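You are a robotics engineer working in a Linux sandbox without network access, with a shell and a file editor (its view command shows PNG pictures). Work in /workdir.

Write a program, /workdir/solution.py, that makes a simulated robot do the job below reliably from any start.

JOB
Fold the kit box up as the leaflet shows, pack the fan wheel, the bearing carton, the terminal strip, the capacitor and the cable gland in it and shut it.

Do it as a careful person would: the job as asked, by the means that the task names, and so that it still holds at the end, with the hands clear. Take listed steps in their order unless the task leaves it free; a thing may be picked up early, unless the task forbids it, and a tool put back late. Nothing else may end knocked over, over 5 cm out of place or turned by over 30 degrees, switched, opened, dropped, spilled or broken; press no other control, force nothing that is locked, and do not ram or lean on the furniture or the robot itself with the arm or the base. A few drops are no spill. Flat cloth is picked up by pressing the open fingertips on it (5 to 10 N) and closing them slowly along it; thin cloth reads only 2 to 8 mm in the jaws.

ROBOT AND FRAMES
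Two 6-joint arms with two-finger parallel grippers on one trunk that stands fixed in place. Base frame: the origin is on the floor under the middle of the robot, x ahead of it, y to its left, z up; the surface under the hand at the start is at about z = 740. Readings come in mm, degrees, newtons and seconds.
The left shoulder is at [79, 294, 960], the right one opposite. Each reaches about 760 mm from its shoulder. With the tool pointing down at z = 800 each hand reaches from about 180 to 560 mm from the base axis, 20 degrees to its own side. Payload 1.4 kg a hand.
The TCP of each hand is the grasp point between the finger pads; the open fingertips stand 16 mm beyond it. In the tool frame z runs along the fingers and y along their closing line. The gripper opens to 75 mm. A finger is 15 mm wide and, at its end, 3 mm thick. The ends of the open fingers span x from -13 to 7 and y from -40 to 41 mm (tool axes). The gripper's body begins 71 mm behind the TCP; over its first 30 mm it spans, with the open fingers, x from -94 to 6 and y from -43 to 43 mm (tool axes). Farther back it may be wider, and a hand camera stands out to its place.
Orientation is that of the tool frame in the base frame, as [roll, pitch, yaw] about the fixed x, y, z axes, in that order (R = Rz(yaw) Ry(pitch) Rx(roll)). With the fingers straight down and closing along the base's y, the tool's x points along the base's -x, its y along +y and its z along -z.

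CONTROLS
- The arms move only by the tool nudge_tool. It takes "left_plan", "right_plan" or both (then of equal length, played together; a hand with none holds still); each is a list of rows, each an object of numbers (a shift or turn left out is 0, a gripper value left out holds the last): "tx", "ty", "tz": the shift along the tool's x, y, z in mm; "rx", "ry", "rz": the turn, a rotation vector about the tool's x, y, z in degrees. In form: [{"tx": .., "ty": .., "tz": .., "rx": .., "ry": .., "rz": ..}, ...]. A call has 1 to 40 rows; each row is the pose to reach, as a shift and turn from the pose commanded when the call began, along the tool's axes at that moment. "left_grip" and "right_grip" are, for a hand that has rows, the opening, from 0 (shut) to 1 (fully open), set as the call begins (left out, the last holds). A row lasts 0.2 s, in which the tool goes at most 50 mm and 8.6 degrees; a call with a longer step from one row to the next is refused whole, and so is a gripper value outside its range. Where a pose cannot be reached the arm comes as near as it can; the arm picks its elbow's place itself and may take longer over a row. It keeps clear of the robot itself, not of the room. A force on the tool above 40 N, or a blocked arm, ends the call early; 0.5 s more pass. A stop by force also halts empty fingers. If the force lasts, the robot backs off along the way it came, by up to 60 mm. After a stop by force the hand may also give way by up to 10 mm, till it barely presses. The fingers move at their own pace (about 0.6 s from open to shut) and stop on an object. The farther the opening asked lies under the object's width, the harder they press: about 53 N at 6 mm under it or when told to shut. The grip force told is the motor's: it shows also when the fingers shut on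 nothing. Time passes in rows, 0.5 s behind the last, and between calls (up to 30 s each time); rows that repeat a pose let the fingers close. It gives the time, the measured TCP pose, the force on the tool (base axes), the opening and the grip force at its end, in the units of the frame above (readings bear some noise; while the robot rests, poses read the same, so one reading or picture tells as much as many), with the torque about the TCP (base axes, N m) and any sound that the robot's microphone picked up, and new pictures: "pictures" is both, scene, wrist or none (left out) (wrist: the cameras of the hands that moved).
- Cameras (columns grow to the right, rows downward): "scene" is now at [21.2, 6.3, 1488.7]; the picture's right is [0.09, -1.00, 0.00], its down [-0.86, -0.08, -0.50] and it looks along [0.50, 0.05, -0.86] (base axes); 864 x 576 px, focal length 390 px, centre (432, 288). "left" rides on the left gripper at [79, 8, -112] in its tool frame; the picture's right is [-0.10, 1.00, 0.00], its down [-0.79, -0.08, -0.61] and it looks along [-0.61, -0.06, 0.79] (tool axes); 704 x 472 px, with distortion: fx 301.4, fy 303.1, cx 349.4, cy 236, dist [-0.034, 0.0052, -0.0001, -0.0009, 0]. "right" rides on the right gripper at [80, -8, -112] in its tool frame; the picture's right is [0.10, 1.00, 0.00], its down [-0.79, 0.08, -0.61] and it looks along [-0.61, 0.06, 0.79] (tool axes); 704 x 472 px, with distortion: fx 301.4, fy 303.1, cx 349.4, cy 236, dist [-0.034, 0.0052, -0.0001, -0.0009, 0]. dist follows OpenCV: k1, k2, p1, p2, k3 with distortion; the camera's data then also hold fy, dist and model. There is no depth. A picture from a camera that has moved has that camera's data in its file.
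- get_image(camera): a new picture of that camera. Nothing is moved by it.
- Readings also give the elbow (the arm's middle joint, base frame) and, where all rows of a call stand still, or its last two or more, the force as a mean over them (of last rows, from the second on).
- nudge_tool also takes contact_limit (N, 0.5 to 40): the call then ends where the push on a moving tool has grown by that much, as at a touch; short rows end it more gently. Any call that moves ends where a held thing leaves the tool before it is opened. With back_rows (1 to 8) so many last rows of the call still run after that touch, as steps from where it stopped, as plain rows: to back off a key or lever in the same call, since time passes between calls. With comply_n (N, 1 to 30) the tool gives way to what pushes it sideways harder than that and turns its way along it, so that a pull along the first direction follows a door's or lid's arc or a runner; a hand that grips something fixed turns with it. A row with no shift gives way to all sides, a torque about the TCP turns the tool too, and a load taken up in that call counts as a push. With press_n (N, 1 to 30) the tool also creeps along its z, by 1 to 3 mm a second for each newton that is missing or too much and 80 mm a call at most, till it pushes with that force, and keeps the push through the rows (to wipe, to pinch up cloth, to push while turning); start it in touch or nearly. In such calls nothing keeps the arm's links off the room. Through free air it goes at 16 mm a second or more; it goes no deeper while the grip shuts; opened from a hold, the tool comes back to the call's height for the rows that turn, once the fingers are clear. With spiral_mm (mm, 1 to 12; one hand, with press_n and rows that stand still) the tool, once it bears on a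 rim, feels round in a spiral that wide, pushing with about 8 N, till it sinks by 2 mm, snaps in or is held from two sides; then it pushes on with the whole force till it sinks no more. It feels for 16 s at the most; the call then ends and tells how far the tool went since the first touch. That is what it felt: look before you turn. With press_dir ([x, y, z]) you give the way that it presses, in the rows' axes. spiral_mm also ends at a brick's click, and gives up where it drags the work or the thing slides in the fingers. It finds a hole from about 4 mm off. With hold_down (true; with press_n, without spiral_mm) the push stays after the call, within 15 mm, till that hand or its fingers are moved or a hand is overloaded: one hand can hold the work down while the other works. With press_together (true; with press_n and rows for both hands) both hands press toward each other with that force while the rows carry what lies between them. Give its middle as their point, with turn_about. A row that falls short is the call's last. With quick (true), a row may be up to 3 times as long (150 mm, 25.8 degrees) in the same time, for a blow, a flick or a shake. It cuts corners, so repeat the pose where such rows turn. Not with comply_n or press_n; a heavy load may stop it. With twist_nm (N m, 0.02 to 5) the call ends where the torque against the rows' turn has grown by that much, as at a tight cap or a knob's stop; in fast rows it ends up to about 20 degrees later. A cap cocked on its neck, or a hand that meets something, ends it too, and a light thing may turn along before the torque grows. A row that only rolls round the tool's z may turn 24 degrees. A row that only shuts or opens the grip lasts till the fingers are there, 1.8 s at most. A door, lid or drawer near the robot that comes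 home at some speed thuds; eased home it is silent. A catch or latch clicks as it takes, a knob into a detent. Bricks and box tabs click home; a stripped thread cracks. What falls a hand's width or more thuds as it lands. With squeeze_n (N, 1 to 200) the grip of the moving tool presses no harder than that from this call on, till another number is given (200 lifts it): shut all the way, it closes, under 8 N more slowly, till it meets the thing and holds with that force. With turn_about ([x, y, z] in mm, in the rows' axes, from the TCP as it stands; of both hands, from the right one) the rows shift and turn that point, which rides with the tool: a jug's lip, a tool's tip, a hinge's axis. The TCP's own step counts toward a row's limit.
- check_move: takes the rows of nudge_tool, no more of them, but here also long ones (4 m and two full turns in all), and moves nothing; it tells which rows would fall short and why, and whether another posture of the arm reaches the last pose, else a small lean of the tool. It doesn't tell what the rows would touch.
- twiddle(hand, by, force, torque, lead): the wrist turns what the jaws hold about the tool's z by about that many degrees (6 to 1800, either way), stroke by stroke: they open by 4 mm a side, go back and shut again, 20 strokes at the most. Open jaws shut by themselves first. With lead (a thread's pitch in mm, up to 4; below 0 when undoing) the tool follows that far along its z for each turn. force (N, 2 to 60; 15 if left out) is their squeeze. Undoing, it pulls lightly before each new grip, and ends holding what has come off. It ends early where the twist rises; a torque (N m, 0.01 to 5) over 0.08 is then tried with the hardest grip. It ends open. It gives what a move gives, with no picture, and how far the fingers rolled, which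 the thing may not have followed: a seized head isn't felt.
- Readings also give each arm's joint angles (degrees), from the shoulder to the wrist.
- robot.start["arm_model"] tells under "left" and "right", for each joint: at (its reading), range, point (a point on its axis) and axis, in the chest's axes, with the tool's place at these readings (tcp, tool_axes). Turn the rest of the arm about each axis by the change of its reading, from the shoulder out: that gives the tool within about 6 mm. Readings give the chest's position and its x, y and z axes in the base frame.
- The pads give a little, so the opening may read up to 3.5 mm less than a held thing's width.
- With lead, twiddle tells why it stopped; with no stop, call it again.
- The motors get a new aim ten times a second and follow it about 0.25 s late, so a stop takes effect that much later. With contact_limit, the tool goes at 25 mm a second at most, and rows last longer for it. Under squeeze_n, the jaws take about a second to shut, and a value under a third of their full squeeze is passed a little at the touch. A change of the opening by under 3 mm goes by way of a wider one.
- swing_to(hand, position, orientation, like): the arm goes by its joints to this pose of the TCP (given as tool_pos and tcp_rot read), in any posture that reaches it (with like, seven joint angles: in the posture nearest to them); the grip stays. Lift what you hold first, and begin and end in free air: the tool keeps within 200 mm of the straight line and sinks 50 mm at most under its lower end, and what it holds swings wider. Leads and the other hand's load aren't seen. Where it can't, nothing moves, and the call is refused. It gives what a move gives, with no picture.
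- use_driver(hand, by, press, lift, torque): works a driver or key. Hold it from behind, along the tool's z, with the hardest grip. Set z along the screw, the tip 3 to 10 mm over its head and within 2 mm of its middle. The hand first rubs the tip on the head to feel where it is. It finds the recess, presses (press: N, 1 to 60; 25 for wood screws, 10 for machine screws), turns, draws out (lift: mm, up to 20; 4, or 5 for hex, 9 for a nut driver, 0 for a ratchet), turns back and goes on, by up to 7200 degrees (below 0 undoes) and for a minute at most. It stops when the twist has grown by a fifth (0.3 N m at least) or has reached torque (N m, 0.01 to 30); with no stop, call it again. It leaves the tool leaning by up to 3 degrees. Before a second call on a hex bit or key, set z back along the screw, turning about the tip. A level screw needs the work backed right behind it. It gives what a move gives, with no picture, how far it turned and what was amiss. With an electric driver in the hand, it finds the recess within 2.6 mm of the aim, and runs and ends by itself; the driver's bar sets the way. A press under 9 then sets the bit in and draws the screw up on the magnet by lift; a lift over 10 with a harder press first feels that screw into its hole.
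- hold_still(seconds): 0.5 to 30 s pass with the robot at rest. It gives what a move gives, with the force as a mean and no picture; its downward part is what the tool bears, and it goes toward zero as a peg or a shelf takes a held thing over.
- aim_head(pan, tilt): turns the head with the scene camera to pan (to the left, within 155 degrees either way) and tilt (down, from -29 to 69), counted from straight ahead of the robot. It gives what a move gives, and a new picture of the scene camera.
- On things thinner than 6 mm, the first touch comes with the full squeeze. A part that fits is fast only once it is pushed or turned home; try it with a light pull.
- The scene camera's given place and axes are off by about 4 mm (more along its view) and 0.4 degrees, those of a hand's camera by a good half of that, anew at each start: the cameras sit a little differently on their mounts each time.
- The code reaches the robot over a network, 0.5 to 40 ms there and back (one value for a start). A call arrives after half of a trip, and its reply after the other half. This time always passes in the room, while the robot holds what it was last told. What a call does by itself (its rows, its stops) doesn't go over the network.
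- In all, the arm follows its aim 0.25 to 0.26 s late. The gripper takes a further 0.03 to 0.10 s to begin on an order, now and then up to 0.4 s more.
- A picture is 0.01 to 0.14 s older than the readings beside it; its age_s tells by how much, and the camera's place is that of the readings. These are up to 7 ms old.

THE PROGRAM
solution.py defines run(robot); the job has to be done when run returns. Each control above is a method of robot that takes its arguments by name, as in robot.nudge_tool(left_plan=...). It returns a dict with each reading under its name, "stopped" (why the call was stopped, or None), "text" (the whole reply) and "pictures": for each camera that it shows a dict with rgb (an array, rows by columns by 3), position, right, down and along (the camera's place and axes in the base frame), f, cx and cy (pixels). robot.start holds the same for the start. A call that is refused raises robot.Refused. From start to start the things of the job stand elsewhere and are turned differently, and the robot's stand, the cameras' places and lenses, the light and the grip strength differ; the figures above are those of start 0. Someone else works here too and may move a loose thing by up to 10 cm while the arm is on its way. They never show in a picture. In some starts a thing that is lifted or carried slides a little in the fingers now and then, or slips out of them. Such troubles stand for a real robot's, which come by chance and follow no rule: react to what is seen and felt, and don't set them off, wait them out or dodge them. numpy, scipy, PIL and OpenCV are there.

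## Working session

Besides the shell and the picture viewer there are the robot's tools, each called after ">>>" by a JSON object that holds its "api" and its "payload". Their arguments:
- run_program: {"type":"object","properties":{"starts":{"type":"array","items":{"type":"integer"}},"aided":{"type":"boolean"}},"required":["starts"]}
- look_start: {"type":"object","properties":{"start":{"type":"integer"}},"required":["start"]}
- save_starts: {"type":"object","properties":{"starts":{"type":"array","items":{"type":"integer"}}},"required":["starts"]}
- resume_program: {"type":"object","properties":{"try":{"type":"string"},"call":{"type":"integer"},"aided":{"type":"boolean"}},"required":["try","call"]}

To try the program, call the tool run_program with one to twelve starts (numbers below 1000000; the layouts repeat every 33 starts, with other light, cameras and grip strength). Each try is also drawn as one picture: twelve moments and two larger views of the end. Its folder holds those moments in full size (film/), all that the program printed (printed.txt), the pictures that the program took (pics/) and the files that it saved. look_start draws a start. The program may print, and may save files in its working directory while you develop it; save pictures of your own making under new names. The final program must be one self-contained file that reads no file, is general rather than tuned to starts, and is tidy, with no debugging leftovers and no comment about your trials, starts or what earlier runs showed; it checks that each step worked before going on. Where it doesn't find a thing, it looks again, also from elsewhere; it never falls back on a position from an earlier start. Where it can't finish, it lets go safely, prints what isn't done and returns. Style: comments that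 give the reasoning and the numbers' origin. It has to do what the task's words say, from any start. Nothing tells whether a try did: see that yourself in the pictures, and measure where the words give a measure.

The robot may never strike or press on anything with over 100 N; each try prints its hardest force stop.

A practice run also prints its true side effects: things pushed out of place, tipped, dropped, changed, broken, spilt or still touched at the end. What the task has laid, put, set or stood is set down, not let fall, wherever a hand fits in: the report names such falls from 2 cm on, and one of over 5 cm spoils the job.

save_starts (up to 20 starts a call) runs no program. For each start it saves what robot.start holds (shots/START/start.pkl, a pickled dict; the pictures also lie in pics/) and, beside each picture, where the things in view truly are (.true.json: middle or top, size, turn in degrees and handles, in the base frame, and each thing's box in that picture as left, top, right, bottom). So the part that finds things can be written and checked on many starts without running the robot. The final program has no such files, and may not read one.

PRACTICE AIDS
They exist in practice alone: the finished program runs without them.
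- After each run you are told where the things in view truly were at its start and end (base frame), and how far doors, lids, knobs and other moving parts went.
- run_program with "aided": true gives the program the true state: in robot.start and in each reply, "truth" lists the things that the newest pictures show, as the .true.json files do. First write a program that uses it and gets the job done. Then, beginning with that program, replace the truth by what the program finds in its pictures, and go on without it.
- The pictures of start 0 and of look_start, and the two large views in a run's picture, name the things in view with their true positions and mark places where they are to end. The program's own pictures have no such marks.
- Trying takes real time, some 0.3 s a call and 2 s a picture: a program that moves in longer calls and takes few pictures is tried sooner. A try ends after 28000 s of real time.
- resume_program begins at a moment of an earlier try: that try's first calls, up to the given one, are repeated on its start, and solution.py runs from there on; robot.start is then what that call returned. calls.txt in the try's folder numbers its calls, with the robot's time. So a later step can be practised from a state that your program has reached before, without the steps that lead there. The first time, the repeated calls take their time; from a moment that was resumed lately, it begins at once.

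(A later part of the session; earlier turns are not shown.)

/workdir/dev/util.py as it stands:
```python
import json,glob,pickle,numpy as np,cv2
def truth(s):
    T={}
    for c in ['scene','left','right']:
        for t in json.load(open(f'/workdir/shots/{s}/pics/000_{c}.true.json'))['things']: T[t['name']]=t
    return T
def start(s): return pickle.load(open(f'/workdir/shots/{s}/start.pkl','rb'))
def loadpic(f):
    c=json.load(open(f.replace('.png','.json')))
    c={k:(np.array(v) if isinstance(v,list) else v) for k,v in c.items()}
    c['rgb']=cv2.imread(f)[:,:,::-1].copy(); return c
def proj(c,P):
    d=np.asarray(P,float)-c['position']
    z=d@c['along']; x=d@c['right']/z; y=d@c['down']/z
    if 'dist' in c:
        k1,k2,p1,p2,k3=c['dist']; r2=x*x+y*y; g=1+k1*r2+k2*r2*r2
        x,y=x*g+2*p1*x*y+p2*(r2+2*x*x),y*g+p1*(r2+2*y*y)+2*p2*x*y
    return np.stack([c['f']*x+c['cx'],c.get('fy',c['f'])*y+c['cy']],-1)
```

```bash
cd /workdir; cat dev/s4.py; cat src/f_parts.py
```

```text
from s3 import *
from lidk import wing,flap,lidf
def tip_back(g,h='left',top=42,t=3,goal=(375,0,0)):
    sg=SG[h]; o=OTHER[h]; K=Hinge(g,h,(0,sg*111.5),(0,sg)); R=FB(-sg,27)
    P=lambda z,t=20: about([-10,0,20],[0,-t,0])@shifted(K.C(2,z,0)[0],[-10,0,0])
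    g.swing(h,P(85)); K.go((P(20),Z),grip=35,speed=120); K.go((P(20),Z),grip=0)
    T=np.linalg.inv(g.B)@T4(rv([0,0,goal[2]]),[*goal[:2],740])@P(21); K.go((T,Z),speed=80); g.look('moved')
    g.swing(o,tip([84,-sg*20,90],R)); fhold(g,o,84,-sg*20,R,F=(0,0,-24),grip=0); fshow(g,'holder',o)
    A=lambda a,f: (about([66.5,0,1.5],[0,a,0])@P(20,20+a*.1),f*np.array([sind(a+12),0,cosd(a+12)]))
    K.go(A(5,2),A(15,4),*[A(a,4.5) for a in np.linspace(25,top,4)],speed=80,tag='tipped'); g.wait(t)
    K.go(*[A(a,2) for a in np.linspace(top,top*.6,3)],speed=80); rise(g,o,100)
    K.go(*[A(a,0) for a in np.linspace(top*.5,0,4)],speed=80)
    K.go(A(0,0),grip=30,squeeze_n=200); K.go((P(90),Z),speed=150); g.look('down')
def hold_tray(g,o,v=62,u=-22,G=12):
    sg=SG[o]; R=FB(sg,28); g.swing(o,tip([u,sg*v,90],R)); fhold(g,o,u,sg*v,R,F=(0,0,-25),grip=G/75)
def away(g,h): g.swing(h,tip([-20,SG[h]*230,120],FB(SG[h])))
def F(x,fn,fh): return fn*lidf(0,x)[2]+fh*lidf(0,x)[1]
def go(g,h,Ts,tag=None,grip=None,**k):
    if grip is not None: k[h+'_grip']=grip/75
    if tag: k.setdefault('pics','scene')
    fmove(g,**{h:[T if isinstance(T,tuple) else (T,Z) for T in Ts]},**k)
    if tag: fshow(g,tag,h)
def lidnow(g): b=ang(g,'back wall'); return b,b+ang(g,'lid')
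def grip_wing(g,h,gam,th0,S):
    sg=SG[h]; b,l=lidnow(g); L,hh,n=lidf(b,l); tilt=about(L+sg*127*np.array([0,1,0])+82*hh,sg*th0*hh); W0=lambda back: tilt@wing(sg,b,l,0,gam,s=82,back=back)
    g.swing(h,W0(55)); go(g,h,[W0(55)],grip=50); go(g,h,[W0(0)],speed=80); go(g,h,[W0(0)],grip=0,squeeze_n=S,tag='grip'); return b,l
def raise_lid(g,h='right'):
    sg=SG[h]; o=OTHER[h]; hold_tray(g,o,0,0,50); b,l=grip_wing(g,h,90,28,8); W=lambda b,l,th=24,**k: wing(sg,b,l,th,np.interp(l,[20,90],[90,70]),s=82,**k)
    go(g,h,[(W(min(x,90),x),F(x,3,2)) for x in np.linspace(l,96,6)[1:]],speed=80,dr=7,tag='up'); g.wait(8)
    go(g,h,[(W(75,78),F(78,1.5,0)),W(54,57)],speed=80,dr=7); go(g,h,[W(54,57)],grip=30); go(g,h,[W(54,57,back=55)],speed=120); away(g,h); rise(g,o,100); away(g,o); g.look('raised')
def twist(g,h,top=152,t=8,gam=48):
    sg=SG[h]; o=OTHER[h]; hold_tray(g,o); b,l=grip_wing(g,h,gam,38,200); W=lambda *a,**k: wing(sg,*a,gam,s=82,**k)
    go(g,h,[W(b+x*(74-b),l+x*(86-l),38+x*62) for x in np.linspace(0,1,7)[1:]],speed=80,dr=7,tag='100'); g.look()
    go(g,h,[W(74,86,a) for a in np.linspace(100,top,6)[1:]],speed=80,dr=7,tag='twist'); g.wait(t)
    go(g,h,[W(70,80,a) for a in np.linspace(top,88,5)[1:]]+[W(54,60,88)],speed=80,dr=7,tag='back')
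    go(g,h,[W(54,60,88)],grip=30); go(g,h,[W(54,60,88,back=60)],speed=120)
    away(g,h); rise(g,o,100); away(g,o); g.look('wing')
def flapfold(g,h='right',top=108,t=8,gam=50,v=45):
    sg=SG[h]; o=OTHER[h]; b,l=lidnow(g); hold_tray(g,o); P=lambda b,l,th,back=0: flap(sg,b,l,th,gam,v=v,back=back)
    L,hh,n=lidf(b,l); P0=lambda back: about(L+139*hh,[0,-36,0])@flap(sg,b,l,0,gam,v=v,r0=16,back=back)
    g.swing(h,P0(45)); go(g,h,[P0(45)],grip=50); go(g,h,[P0(0)],speed=80); go(g,h,[P0(0)],grip=0,tag='grip')
    go(g,h,[P(b,l,x) for x in np.linspace(36,top,7)[1:]],speed=80,dr=7,tag='flap',pics='both'); g.wait(t)
    go(g,h,[P(b,l,85),P(b,l,62)],speed=80,dr=7); go(g,h,[P(b,l,62)],grip=30); go(g,h,[P(b,l,62,50)],speed=120)
    away(g,h); rise(g,o,100); away(g,o); g.look('flap')
# ---------------------------------------------------------------------------------- table and parts

def blurred(image, mm):
    return cv2.GaussianBlur(image.astype("float32"), (0, 0), mm / MAP_CELL)


def distance_to(mask):
    """For each cell of the map, mm to the nearest cell of the mask."""
    return MAP_CELL * cv2.distanceTransform((~mask).astype("uint8"), cv2.DIST_L2, 5)


class Table:
    """The table's top up to its edges and to the leaflet's foot, as the first pictures show it."""

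    def __init__(self, view, box):
        smooth = blurred(np.nan_to_num(view.mapped(view.colour), nan=-2), 2.5)
        slope = np.sqrt(sum(np.gradient(smooth, axis=axis) ** 2 for axis in (0, 1)).mean(2))
        even = grown((slope < 0.012) & (abs(smooth.mean(2)) < 0.45)
                     & (abs(smooth[..., 0] - smooth[..., 2]) < 0.14), -4)
        blank = paint([cell_of(outline) for outline in box.outlines()]) > 0
        count, labels = cv2.connectedComponents(even.astype("uint8"))
        # The floor may be of the table's colour, but it does not lie beside the blank's middle.
        beside = np.bincount(labels[grown(blank, 20) & even & (abs(MAP_X - 450) < 130)],
                             minlength=count)
        bare = grown(np.isin(labels, np.nonzero(beside > 0.1 * beside.sum())[0]), 6)
        self.top = binary_fill_holes(grown(grown(bare | grown(blank, 2), 8), -8))
        # With the bays filled that parts near an edge leave, for looking and for the far edge.
        self.wide = distance_to(distance_to(self.top) > 60) > 60
        beyond = ~self.wide & (MAP_X > 520)
        self.far = np.where(beyond, MAP_X, MAP_X.max()).min(0)

    def spare(self, points):
        """How much farther from the robot the points could lie before they meet the leaflet."""
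        return (np.interp(points[:, 1], MAP_Y[0], self.far) - points[:, 0]).min()


class Part:
    """A thing to pack: its size, the hand on whose side it lies, and where it was seen last."""

    def __init__(self, name, size, is_round, berth):
        self.name, self.size, self.round = name, np.array(size, float), is_round
        self.berth = berth                  # u and v in the box, where it lies along v
        self.place, self.yaw = None, 0.0

    @property
    def radius(self):
        return self.size[0] / 2 if self.round else np.hypot(*self.size[:2]) / 2

    def corners(self, place, yaw, heights):
        angles = np.arange(0, 360, 30) if self.round else np.arange(45, 360, 90)
        flat = np.c_[cos(angles), sin(angles)] * self.size[:2] * (0.5 if self.round else 0.5 ** 0.5)
        return apply(on_table(*place[:2], yaw), [[*p, z] for p in flat for z in heights])

    def cells(self, colour):
        """Which cells of a map have this part's colour.  The bounds lie midway to the next thing's."""
        red, green, blue = np.moveaxis(colour, 2, 0)
        light = colour.mean(2)
        if self.name == "bearing carton":
            return blue - red > 0.25
        if self.name == "terminal strip":
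            return red - green > 0.28
        if self.name == "fan wheel":
            return (light < -0.7) & (abs(red - blue) < 0.3)
        around = cv2.medianBlur(np.clip(light * 100 + 150, 0, 255).astype("uint8"), 45) / 100 - 1.5
        return (light - around > 0.15) & (red - blue < 0.3) & (light > -0.1)

    def find(self, view, region):
        """Looks for the part within a mask of the map and notes where it is; False if not seen."""
        search = self.holes if self.name == "cable gland" else self.blobs
        fit, place, yaw = max(search(view, region), key=lambda c: c[0], default=(0, None, 0))
        if fit > 0.55:
            self.place, self.yaw = place, yaw
        return fit > 0.55

    def blobs(self, view, region):
        """Patches of the part's colour, with how well each has the part's outline."""
        # Only the capacitor's top stands out.  Of the others the whole outline does, and seen
        # from any side the middle of that is the middle of the part.
        heights = np.array([0.9 if self.name == "capacitor" else 0, 1]) * self.size[2]
        colour = np.nan_to_num(view.mapped(view.colour, heights.mean()), nan=-3)
        mask = grown(grown(grown(self.cells(colour), 4), -6), 2)
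        count, labels, boxes, middles = cv2.connectedComponentsWithStats(mask.astype("uint8"))
        for i in range(1, count):
            row, column = np.round(middles[i, ::-1]).astype(int)
            window = np.s_[max(row - 32, 0):row + 33, max(column - 32, 0):column + 33]
            blob, area = labels[window] == i, boxes[i, 4] * MAP_CELL ** 2 / self.size[:2].prod()
            if not (region[row, column] and 0.35 < area < 2.5 and blob.shape == (65, 65)):
                continue
            place = MAP_ORIGIN + MAP_CELL * middles[i, ::-1]
            fine = cv2.resize(blob.astype("float32"), None, fx=4, fy=4) > 0.5
            yaws, fits = np.arange(0, 1 if self.round else 180, 2.0), []
            for yaw in yaws:
                outline = view.shadow(self.corners(place, yaw, heights), heights.mean())
                shape = paint([4 * (outline - [row - 32, column - 32]) + 1.5], fine.shape) > 0
                fits.append((shape & fine).sum() / (shape | fine).sum())
            # A part has table or card all round it.
            ring = colour[window][grown(blob, 7) & ~grown(blob, 4)]
            clear = ((ring.mean(1) > -0.7) & (ring[:, 0] - ring[:, 2] > -0.27)).mean()
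            yield max(fits) * clear, place, yaws[np.argmax(fits)]

    def holes(self, view, region):
        """The gland is as grey as the table, but its bore is a dark spot in a light grey ring."""
        colour = np.nan_to_num(view.mapped(view.colour, self.size[2]), nan=-3)
        light, warm = blurred(colour.mean(2), 1.5), colour[..., 0] - colour[..., 2]
        # The darkest of eight points round a cell: lines and corners have no light all round.
        rim = np.min([np.roll(light, (round(3.6 * cos(a)), round(3.6 * sin(a))), (0, 1))
                      for a in range(0, 360, 45)], 0)
        depth = (rim - light) * region * (abs(blurred(warm, 4)) < 0.2) * (rim > -0.75)
        for row, column in np.argwhere((depth > 0.08) & (depth == cv2.dilate(depth, np.ones((9, 9))))):
            window = np.s_[max(row - 9, 0):row + 10, max(column - 9, 0):column + 10]
            # Nothing near it is as white as the capacitor or as black as the fan wheel.
            if (light[window] > 0.22).mean() < 0.15 and (light[window] < -1).mean() < 0.2:
                weight = np.maximum(depth[window] - depth[row, column] / 2, 0)
                place = np.array([np.average(m[window], weights=weight) for m in (MAP_X, MAP_Y)])
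                yield 0.47 + depth[row, column], place, 0.0


def kit_parts():
    """In the order of packing.  The berths leave room for the fingers, the wings and the flap."""
    return [Part("fan wheel", (50, 50, 16), True, (2, -64)),
            Part("bearing carton", (40, 40, 17), False, (-14, -6)),
            Part("terminal strip", (45, 29, 14), False, (-19, 52)),
            Part("capacitor", (47, 28, 18), False, (29, 48)),
            Part("cable gland", (27, 27, 23), True, (35, -8))]
```

```bash
cd /workdir; grep -n -A22 "^class Hinge" dev/*.py | cut -c1-230 | head -60; grep -n -E "^def (tip|frame|FB|fhold|rise|about)\b" -A4 dev/rig.py dev/s2.py dev/s3.py dev/steps_f.py | cut -c1-230
```

```text
dev/pin.py:3:class Hinge:
dev/pin.py-4-    def __init__(s,g,h,p,e,flip=None):
dev/pin.py-5-        s.g=g; s.h=h; s.p=np.r_[p,0.]; s.e=np.r_[unit(e),0]; x=np.cross(s.e,UP)
dev/pin.py-6-        P=(g.B@np.r_[s.p,1])[:2]; d=np.array([60,SG[h]*300])-P
dev/pin.py-7-        s.x=x*(np.sign((g.B[:2,:2]@x[:2])@d) if flip is None else flip); s.dr=0
dev/pin.py-8-    def y(s,rho): return s.e*cosd(rho)+UP*sind(rho)
dev/pin.py-9-    def R(s,rho): return frame(s.e*sind(rho)-UP*cosd(rho),s.x)
dev/pin.py-10-    def W(s,d,z,rho,G,N=0,share=1,fe=0):
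dev/pin.py-11-        """inner tip at d (outward of hinge), z; N down, share of it on the inner finger"""
dev/pin.py-12-        y=s.y(rho+s.dr); c=s.p+s.e*d+UP*z+y*G/2; F=-N*UP+fe*s.e
dev/pin.py-13-        return tip(c,s.R(rho+s.dr)),np.r_[F,np.cross(y*G/2*(1-2*share),F)]
dev/pin.py-14-    def state(s):
dev/pin.py-15-        g=s.g; M=np.linalg.inv(g.B)@g.meas(s.h); z=M[:3,2]; rho=np.degrees(np.arctan2(z@s.e,-z[2])); G=g.r[s.h+'_grip_width']
dev/pin.py-16-        c=(M@[0,0,16,1])[:3]-s.p; i=c-s.y(rho)*G/2; o=c+s.y(rho)*G/2
dev/pin.py-17-        return rho,G,np.array([i@s.e,i[2]]),np.array([o@s.e,o[2]])
dev/pin.py-18-    def show(s,tag):
dev/pin.py-19-        g=s.g; rho,G,i,o=s.state(); F=-g.B[:3,:3].T@g.r[s.h+'_ft_force']
dev/pin.py-20-        print(g.n,tag,'rho %.1f G %.1f S %.1f'%(rho,G,g.r[s.h+'_grip_force']),'in',i,'out',o,'F',np.array([F@s.e,F[2]]),g.angles() if g.r.get('pictures') else '')
dev/pin.py-21-    def go(s,*pts,grip=None,**k):
dev/pin.py-22-        if grip is not None: k[s.h+'_grip']=grip/75
dev/pin.py-23-        return fmove(s.g,**{s.h:list(pts)},**k)
dev/pin.py-24-    def C(s,d,z,rho,fe=0,fz=0,M=0,G=0):
dev/pin.py-25-        """tip centre at (d,z) (or the outer finger's tip there, with G); M folds the panel inward"""
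--
dev/s2.py:5:class Hinge:
dev/s2.py-6-    def __init__(s,g,h,p,e,lam=None):
dev/s2.py-7-        s.g=g; s.h=h; s.p=np.r_[p,0.]; s.e=np.r_[unit(e),0]; x=np.cross(s.e,UP)
dev/s2.py-8-        P=(g.B@np.r_[s.p,1])[:2]; d=np.array([60,SG[h]*300])-P if lam is None else np.array([0,SG[h]])
dev/s2.py-9-        s.x=x*np.sign((g.B[:2,:2]@x[:2])@d); s.dr=0; s.lam=lam or 0
dev/s2.py-10-    def y(s,rho): return s.e*cosd(rho)+UP*sind(rho)
dev/s2.py-11-    def R(s,rho):
dev/s2.py-12-        z=s.e*sind(rho)-UP*cosd(rho); return frame(z*cosd(s.lam)-s.x*sind(s.lam),s.x)
dev/s2.py-13-    def W(s,d,z,rho,G,N=0,share=1,fe=0):
dev/s2.py-14-        y=s.y(rho+s.dr); c=s.p+s.e*d+UP*z+y*G/2; F=-N*UP+fe*s.e
dev/s2.py-15-        return tip(c,s.R(rho+s.dr)),np.r_[F,np.cross(y*G/2*(1-2*share),F)]
dev/s2.py-16-    def C(s,d,z,rho,fe=0,fz=0,M=0,G=0):
dev/s2.py-17-        y=s.y(rho+s.dr); c=s.p+s.e*d+UP*z-y*G/2; F=fz*UP+fe*s.e
dev/s2.py-18-        return tip(c,s.R(rho+s.dr)),np.r_[F,np.cross(y*G/2,F)+M*np.cross(s.e,UP)]
dev/s2.py-19-    def A(s,th,r,rho=None,fe=0,fz=0,M=0,G=0,w=0):
dev/s2.py-20-        return s.C(r*cosd(th)+w*sind(th),1.5+r*sind(th)-w*cosd(th),th-90 if rho is None else rho,fe,fz,M,G)
dev/s2.py-21-    def state(s):
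dev/s2.py-22-        g=s.g; M=np.linalg.inv(g.B)@g.meas(s.h); z=M[:3,2]; rho=np.degrees(np.arctan2(z@s.e,-z[2])); G=g.r[s.h+'_grip_width']
dev/s2.py-23-        c=(M@[0,0,16,1])[:3]-s.p; i=c-s.y(rho)*G/2; o=c+s.y(rho)*G/2
dev/s2.py-24-        return rho,G,np.array([i@s.e,i[2]]),np.array([o@s.e,o[2]])
dev/s2.py-25-    def show(s,tag):
dev/s2.py-26-        g=s.g; rho,G,i,o=s.state(); F=-g.B[:3,:3].T@g.r[s.h+'_ft_force']
dev/s2.py-27-        print(g.n,tag,'rho %.0f G %.1f S %.0f'%(rho,G,g.r[s.h+'_grip_force']),*(['in',i] if G>5 else []),'out',o,'F',np.array([F@s.e,F[2]]),g.angles() if g.r.get('pictures') else '')
dev/rig.py:11:def frame(z,x):
dev/rig.py-12-    z=unit(z); x=unit(np.array(x,float)-z*(z@np.array(x,float))); return np.c_[x,np.cross(z,x),z]
dev/rig.py:13:def tip(p,R,off=(0,0,16)): return T4(R,np.array(p,float)-R@np.array(off,float))
dev/rig.py-14-def interp(A,B,t): return T4(A[:3,:3]@rv(rvec(A[:3,:3].T@B[:3,:3])*t),A[:3,3]+t*(B[:3,3]-A[:3,3]))
dev/rig.py-15-class Rig:
dev/rig.py-16-    def __init__(s,robot,state=None):
dev/rig.py-17-        s.robot=robot; s.r=robot.start; s.n=0
--
dev/rig.py:85:def FB(sg,lean=25,tilt=0): return rv([0,tilt,0])@frame([0,-sg*sind(lean),-cosd(lean)],[0,sg,0])
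dev/rig.py-86-def rows(g,h,Ts):
dev/rig.py-87-    o=[]
dev/rig.py-88-    for T in Ts:
dev/rig.py-89-        d=np.linalg.inv(g.cmd[h])@g.B@T; o.append(dict(zip(('tx','ty','tz','rx','ry','rz'),map(float,np.r_[d[:3,3],rvec(d[:3,:3])]))))
--
dev/s3.py:2:def about(p,w): 
dev/s3.py-3-    R=rv(w); p=np.array(p,float); return T4(R,p-R@p)
dev/s3.py-4-def tip_tray(g,e,h='left',top=45,t0=10,t=3):
dev/s3.py-5-    """hold the front (e=-1) or back (e=1) wall down and tip the tray over it"""
dev/s3.py-6-    sg=SG[h]; o=OTHER[h]; K=Hinge(g,h,(-e*25,sg*111.5),(0,sg)); R=FB(-sg,25)
--
dev/steps_f.py:6:def rise(g,h,z=85):
dev/steps_f.py-7-    T=aim(g,h); fmove(g,**{h:[(T,Z)]},speed=60); fmove(g,**{h:[(shifted(T,[0,0,z-(T@[0,0,16,1])[2]]),Z)]},speed=150)
dev/steps_f.py-8-def yawclip(g,h,p,x,lim=100):
dev/steps_f.py-9-    P=(g.B@np.r_[p,1])[:2]; x=g.B[:2,:2]@np.array(x)[:2]
dev/steps_f.py-10-    d=np.degrees(np.arctan2(SG[h]*300-P[1],60-P[0])); a=(np.degrees(np.arctan2(x[1],x[0]))-d+180)%360-180
--
dev/steps_f.py:12:def fhold(g,h,u,v,R=None,F=(0,0,-20),grip=.8):
dev/steps_f.py-13-    R=FB(SG[h]) if R is None else R
dev/steps_f.py-14-    fmove(g,**{h:[(tip([u,v,80],R),Z),(tip([u,v,12],R),Z)],h+'_grip':grip},speed=150); T=tip([u,v,3],R)
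dev/steps_f.py-15-    fmove(g,**{h:[(T,(0,0,-2)),(T,F)]},speed=25); return T
dev/steps_f.py-16-def side(g,h):
```

```bash
cd /workdir; cat dev/v.py; cat dev/vt.py; ls runs | tail -30 | tr '\n' ' '; cat src/e_calib.py
```

```text
#!/usr/bin/env python3
"""v.py RUN spec...   spec = NNNc (c in s,l,r) or a-b:c ; montage to pics/a.png"""
import sys,glob,cv2,numpy as np,os
run=sorted(glob.glob(f'/workdir/runs/{sys.argv[1]}*'))[-1]
N={'s':'scene','l':'left','r':'right'}; fs=[]; W=int(os.environ.get('W',470)); C=int(os.environ.get('C',3))
for a in sys.argv[2:]:
    if '-' in a:
        lo,hi=map(int,a[:-1].split('-')); fs+=[f for i in range(lo,hi+1) for f in glob.glob(f'{run}/p{i:03d}_{N[a[-1]]}.pkl')]
    else: fs+=glob.glob(f'{run}/p{int(a[:-1]):03d}_{N[a[-1]]}.pkl')
ims=[]
for f in fs:
    im=__import__('pickle').load(open(f,'rb'))['rgb'][:,:,::-1].copy()
    if 'scene' in f:
        x0,y0,w=map(int,os.environ.get('CROP','260,130,345').split(',')); im=im[y0:y0+w*2//3,x0:x0+w]
    else: im=im[::-1,::-1]
    im=cv2.resize(im,(W,W*2//3),interpolation=cv2.INTER_CUBIC if im.shape[1]<W else cv2.INTER_AREA); im=(255*(im/255)**.8).astype('uint8')
    cv2.putText(im,os.path.basename(f)[1:6],(4,18),0,.6,(0,0,255),2); ims.append(im)
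while len(ims)%C and len(ims)>C: ims.append(ims[0]*0)
cv2.imwrite('/workdir/pics/a.png',np.vstack([np.hstack(ims[i:i+C]) for i in range(0,len(ims),C)]))
import sys,time,pickle,glob; sys.path.insert(0,'/workdir/dev')
from kit import *
import util
np.set_printoptions(precision=1,suppress=True,linewidth=200)
def draw(box,view,k=3,crop=None):
    e=Edges(box,view); a=e.agreement(); im=view.picture['rgb'][:,:,::-1]
    c=e.pixels.mean(0) if len(e.pixels) else np.array([400,280]); w=crop or 220; x0,y0=np.clip(np.round(c-w/2).astype(int),0,[im.shape[1]-w,im.shape[0]-w])
    im=cv2.resize(im[y0:y0+w,x0:x0+w].copy(),None,fx=k,fy=k,interpolation=cv2.INTER_CUBIC)
    for p,g in zip(e.pixels,a): cv2.circle(im,tuple(np.round((p-[x0,y0]+.5)*k-.5).astype(int)),1,(255,0,0) if np.isnan(g) else (0,255,0) if g>.5 else (0,0,255),-1)
    return im
def mont(ims,C=3,f='/workdir/pics/a.png'):
    ims=list(ims)
    while len(ims)%C and len(ims)>C: ims.append(ims[0]*0)
    cv2.imwrite(f,np.vstack([np.hstack(ims[i:i+C]) for i in range(0,len(ims),C)]))
def true_flat(s):
    from flatfit import boxpose
    B=boxpose(util.truth(s)); return Box().at(B[0,3],B[1,3],bearing(B[0,0],B[1,0]))
054_start2 055_start2 056_start2 057_start2 058_start2 059_start2 060_start2 061_start2 062_start2 063_start2 064_start2 065_start2 066_start2 067_start2 068_start2 069_start2 070_start2 071_start2 072_start13 072_start2 072_start24 072_start29 072_start8 073_start13 073_start6 073_start8 074_start13 074_start6 074_start8 075_start2 # ---------------------------------------------------------------------------------- calibration
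# The readings put a hand up to 15 mm and 5 degrees from where it is, too far for 3 mm card.  The
# flat blank is a target of known shape, so each hand takes pictures of it in a dozen postures.

def scene_camera_error(box, view):
    """The scene camera's error as far as the blank shows it, weighed against the given spread."""
    given = view.camera
    information = refine_camera(box, view, (3, 2, 2))
    prior = np.diag(1 / np.square([4, 4, 6, 0.4, 0.4, 0.4]))
    return small_pose(np.linalg.solve(information + prior,
                                      information @ six_of(inverse(given) @ view.camera)))


def calibration_aims(hand, box, count=12):
    """Postures within easy reach, unlike each other, in which the hand's camera sees the blank."""
    marks = apply(box.frame, MARKS[MARKS[:, 6] > 0, :3])
    middle, candidates = apply(box.frame, [50, 0, 0]), []
    for share in Halton(6, scramble=False).random(350):
        lean = rotation(60 * share[0] * np.array([cos(360 * share[1]), sin(360 * share[1]), 0]))
        yaw = 300 * share[2] - 150
        place = [250 + 220 * share[3], middle[1] + hand.side * (380 * share[4] - 100),
                 TABLE_Z + 110 + 70 * share[5]]
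        aim = pointing(place, lean @ -UP, lean @ [-cos(yaw), -sin(yaw), 0])
        camera, wrist = aim.frame @ hand.mount, apply(aim.frame, [0, 0, -216])
        seen = apply(inverse(camera), marks)
        seen = seen[seen[:, 2] > 0, :2] / seen[seen[:, 2] > 0, 2:]
        # The hand itself fills the picture's lower middle.
        seen = seen[(abs(seen) < [1.1, 0.72]).all(1) & ((seen[:, 1] < 0) | (abs(seen[:, 0]) > 0.75))]
        if (len(seen) > 110 and np.linalg.eigvalsh(np.cov(seen.T))[0] > 0.025
                and 200 < wrist[0] < 480 and hand.side * wrist[1] > -100
                and camera[2, 3] > TABLE_Z + 130 and hand.arm.room(aim.frame) > 10):
            candidates.append((len(seen), hand.arm.solve(aim.frame)[0], aim))
    chosen = sorted(candidates, key=lambda c: c[0])[-1:]
    while len(chosen) < min(count, len(candidates)):
        chosen.append(max(candidates, key=lambda c: min(np.linalg.norm(
            (c[1] - other[1]) * [2, 2, 2, 1, 1, 0.6]) for other in chosen)))
    return [aim for _, _, aim in chosen]


def sight_blank(box, view, rough):
    """The camera's pose from one picture with its information matrix, or None if unsure."""
    if rough:
        seen = match_outline(box, view, np.arange(-9, 10, 3))
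        view.camera = box.frame @ inverse(seen.frame) @ view.camera
    information = refine_camera(box, view, (20, 14, 9, 6, 4, 2, 2) if rough else (9, 6, 4, 2, 2))
    agreement = Edges(box, view).agreement()
    if np.isfinite(agreement).sum() > 60 and np.nanmean(agreement) > 0.7:
        return view.camera, information
    return None


def fingertip_pixels(hand, views):
    """Where the two open fingertips show; over many pictures the background averages out."""
    grey = np.median([view.picture["rgb"].mean(2) for view in views], 0).astype("float32")
    # The corner of each finger that shows uppermost, fitted over many calibrations.
    corners = np.array([[7.0, side * (hand.jaw / 2 + 1.5), -1.7] for side in (-1, 1)])
    pixels = []
    for column, row in np.round(views[0].project(corners, hand.mount)).astype(int):
        patch = cv2.resize(grey[row - 25:row + 25, column - 25:column + 25], None, fx=4, fy=4,
                           interpolation=cv2.INTER_CUBIC)
        finger = patch < (np.percentile(patch, 5) + np.median(patch)) / 2
        top = min(finger.any(1).argmax(), len(finger) - 5)
        across = np.average(np.arange(200), weights=finger[top + 4] + 1e-9)
        pixels.append(np.array([across, top]) / 4 - 0.375 + [column - 25, row - 25])
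    return corners, np.array(pixels)


def fit_arm(hand, sightings, tips=None):
    """Sets the arm's errors to those that explain the sightings; returns each one's miss."""
    slack = np.diag(np.square([0.7, 0.7, 0.7, 0.2, 0.2, 0.2]))      # play in the joints
    whitening = [np.linalg.cholesky(np.linalg.inv(slack + 3 * np.linalg.pinv(information))).T
                 for _, _, information in sightings]

    def misses(errors):
        return np.array([white @ six_of(inverse(hand.camera(angles, errors)) @ camera)
                         for white, (angles, camera, _) in zip(whitening, sightings)])

    def all_misses(errors):
        each = misses(errors)
        each /= (1 + (each ** 2).sum(1, keepdims=True) / 40) ** 0.4      # tames a wrong sighting
        parts = [each.ravel(), (errors - Arm.USUAL) / Arm.SPREAD]
        if tips:
            view, corners, pixels = tips
            off = view.project(corners, small_pose(errors[16:]) @ hand.mount) - pixels
            parts.append(3 * np.arctan(off.ravel() / 2))
        return np.concatenate(parts)

    hand.arm.errors = least_squares(all_misses, hand.arm.errors, x_scale=Arm.SPREAD,
                                    max_nfev=8, ftol=1e-3).x
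    return np.linalg.norm(misses(hand.arm.errors), axis=1)


def calibrate(hand, box):
    hand.rig.frame, hand.arm.errors = np.eye(4), Arm.USUAL.copy()
    shots, sightings = [], []
    for aim in calibration_aims(hand, box):
        try:
            hand.swing(aim)
        except Trouble:
            continue
        shots.append((hand.look(), hand.angles))
        sighting = sight_blank(box, shots[-1][0], rough=True)
        if sighting:
            sightings.append((shots[-1][1], *sighting))
            if len(sightings) in (1, 3):            # an early guess guides the later pictures
                fit_arm(hand, sightings)
    if len(sightings) < 4:
        raise Trouble(f"the {hand.name} camera does not find the blank")
    views = [view for view, _ in shots]
    tips = views[0], *fingertip_pixels(hand, views)
    fit_arm(hand, sightings, tips)
    sightings = []
    for view, angles in shots:
        view.camera = hand.camera(angles)
        sighting = sight_blank(box, view, rough=False)
        if sighting:
            sightings.append((angles, *sighting))
    if len(sightings) < 6 or (fit_arm(hand, sightings, tips) < 6).sum() < 6:
        raise Trouble(f"the {hand.name} camera's pictures do not agree")
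    hand.resync()
    hand.park()
```

```bash
cd /workdir; cat dev/geom.py | head -40; cat dev/fing.py | head -20; ls runs/071_start2 | head -30; ls runs/071_start2/film | head
```

```text
import json,glob,pickle,numpy as np,collections
acc=collections.defaultdict(list); Z=[]
poses={}
for s in range(33):
    T={}
    for c in ['scene','left','right']:
        for t in json.load(open(f'shots/{s}/pics/000_{c}.true.json'))['things']: T[t['name']]=t
    b=T['kit box']; Z.append(b['foot_top_z'][0])
    a=np.radians(b['yaw']+90); R=np.array([[np.cos(a),-np.sin(a)],[np.sin(a),np.cos(a)]])
    c=np.array(b['centre'][:2])
    poses[s]=(c.tolist(),b['yaw']+90)
    for n,t in T.items():
        if n.startswith('kit box '):
            for k in ['centre','pivot','top']:
                if k in t: acc[n,k].append(np.r_[R.T@(np.array(t[k][:2])-c),t[k][2]])
            if 'handles' in t: acc[n,'handle'].append(np.r_[R.T@(np.array(t['handles'][0][:2])-c),0])
        elif n!='kit box': acc[n,'size'].append(t['size'])
print(set(Z))
for k in sorted(acc): print(k,len(acc[k]),np.round(np.mean(acc[k],0),1),np.round(np.std(acc[k],0),1))
st=[pickle.load(open(f'shots/{s}/start.pkl','rb')) for s in range(33)]
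print([round(s['pictures']['scene']['f']) for s in st]); print([round(s['pictures']['left']['f']) for s in st]); print(set(tuple(np.round(s['chest position'],-1)) for s in st)); print([s['pictures']['scene']['position'].round().tolist() for s in st[:8]])
print([s['pictures']['left']['dist'].tolist() for s in st[:4]],[s['pictures']['scene'].get('dist') for s in st[:4]])
import sys; sys.path.insert(0,'/workdir/dev')
from util import *; from kin import *
R0=rv([-90,0,0])@rv([0,0,-90])@DOWN
S=3.2;outs=[]
for f,roll,ax,off in (('005',0,0,0),('009',90,1,-20)):
    c=loadpic(f'runs/007_start3/pics/{f}_scene.png'); R=R0@rv([0,0,roll-35]); 
    z,a=np.meshgrid(np.arange(-200,35,1/S),np.arange(-110,110,1/S))
    P=np.stack([a,a*0+off,z],-1) if ax==0 else np.stack([a*0+off,a,z],-1)
    p=proj(c,P@R.T+[280,-60,1130]).astype(np.float32)-.5
    im=cv2.remap(c['rgb'][:,:,::-1].copy(),p[...,0],p[...,1],cv2.INTER_CUBIC); im=(255*(im/255)**.6).astype('uint8')
    for k in range(-200,35,20):
        x=int((k+200)*S); im[:,x]=im[:,x]//2+np.array([0,0,127],'uint8'); cv2.putText(im,str(k),(x+2,14),0,.45,(0,0,255),1)
    for k in range(-100,110,20):
        y=int((k+110)*S); im[y]=im[y]//2+np.array([0,0,127],'uint8'); cv2.putText(im,str(k),(0,y-2),0,.45,(0,0,255),1)
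    outs.append(im)
cv2.imwrite('pics/a.png',np.hstack(outs))
calls.txt
film
film.png
log.pkl
p264_scene.pkl
p265_scene.pkl
p266_scene.pkl
p267_scene.pkl
p268_scene.pkl
p269_scene.pkl
p270_scene.pkl
p271_scene.pkl
p273_scene.pkl
p277_scene.pkl
pics
printed.txt
solution.py
states
00_479s.png
01_480s.png
02_480s.png
03_482s.png
04_487s.png
05_488s.png
06_490s.png
07_494s.png
08_496s.png
09_505s.png
```

View /workdir/start0/pics/000_scene.png

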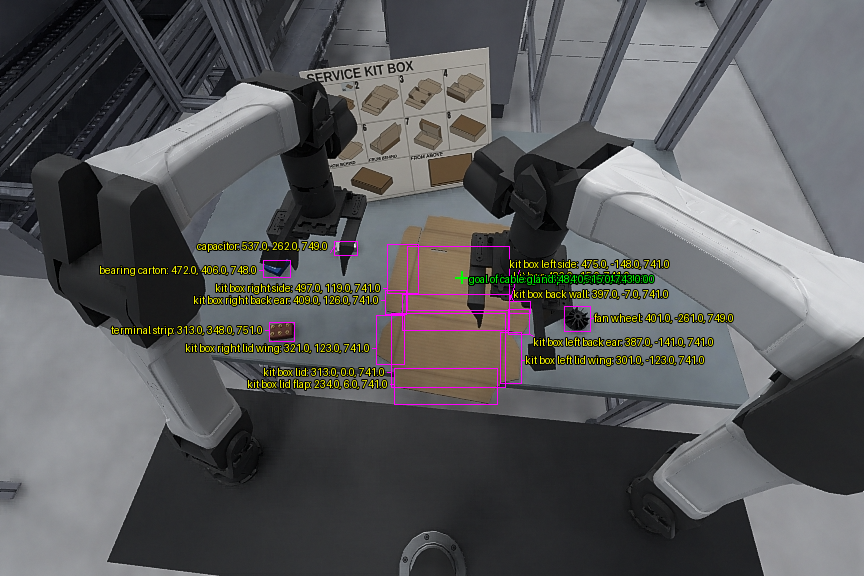

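```bash
cd /workdir; python dev/fing.py; python -c "
import cv2
a=cv2.imread('pics/a.png'); b=cv2.imread('runs/071_start2/film/04_487s.png'); print(a.shape,b.shape)
b=cv2.resize(b,(900,int(900*b.shape[0]/b.shape[1]))); a=cv2.resize(a,(900,int(900*a.shape[0]/a.shape[1])))
import numpy as np; cv2.imwrite('pics/a.png',np.vstack([a,b]))"
```

```text
(840, 1398, 3) (400, 640, 3)Traceback (most recent call last):
  File "/workdir/dev/fing.py", line 6, in <module>
    c=loadpic(f'runs/007_start3/pics/{f}_scene.png'); R=R0@rv([0,0,roll-35]);
  File "/workdir/dev/util.py", line 9, in loadpic
    c=json.load(open(f.replace('.png','.json')))
                ~~~~^^^^^^^^^^^^^^^^^^^^^^^^^^^
FileNotFoundError: [Errno 2] No such file or directory: 'runs/007_start3/pics/005_scene.json'
```

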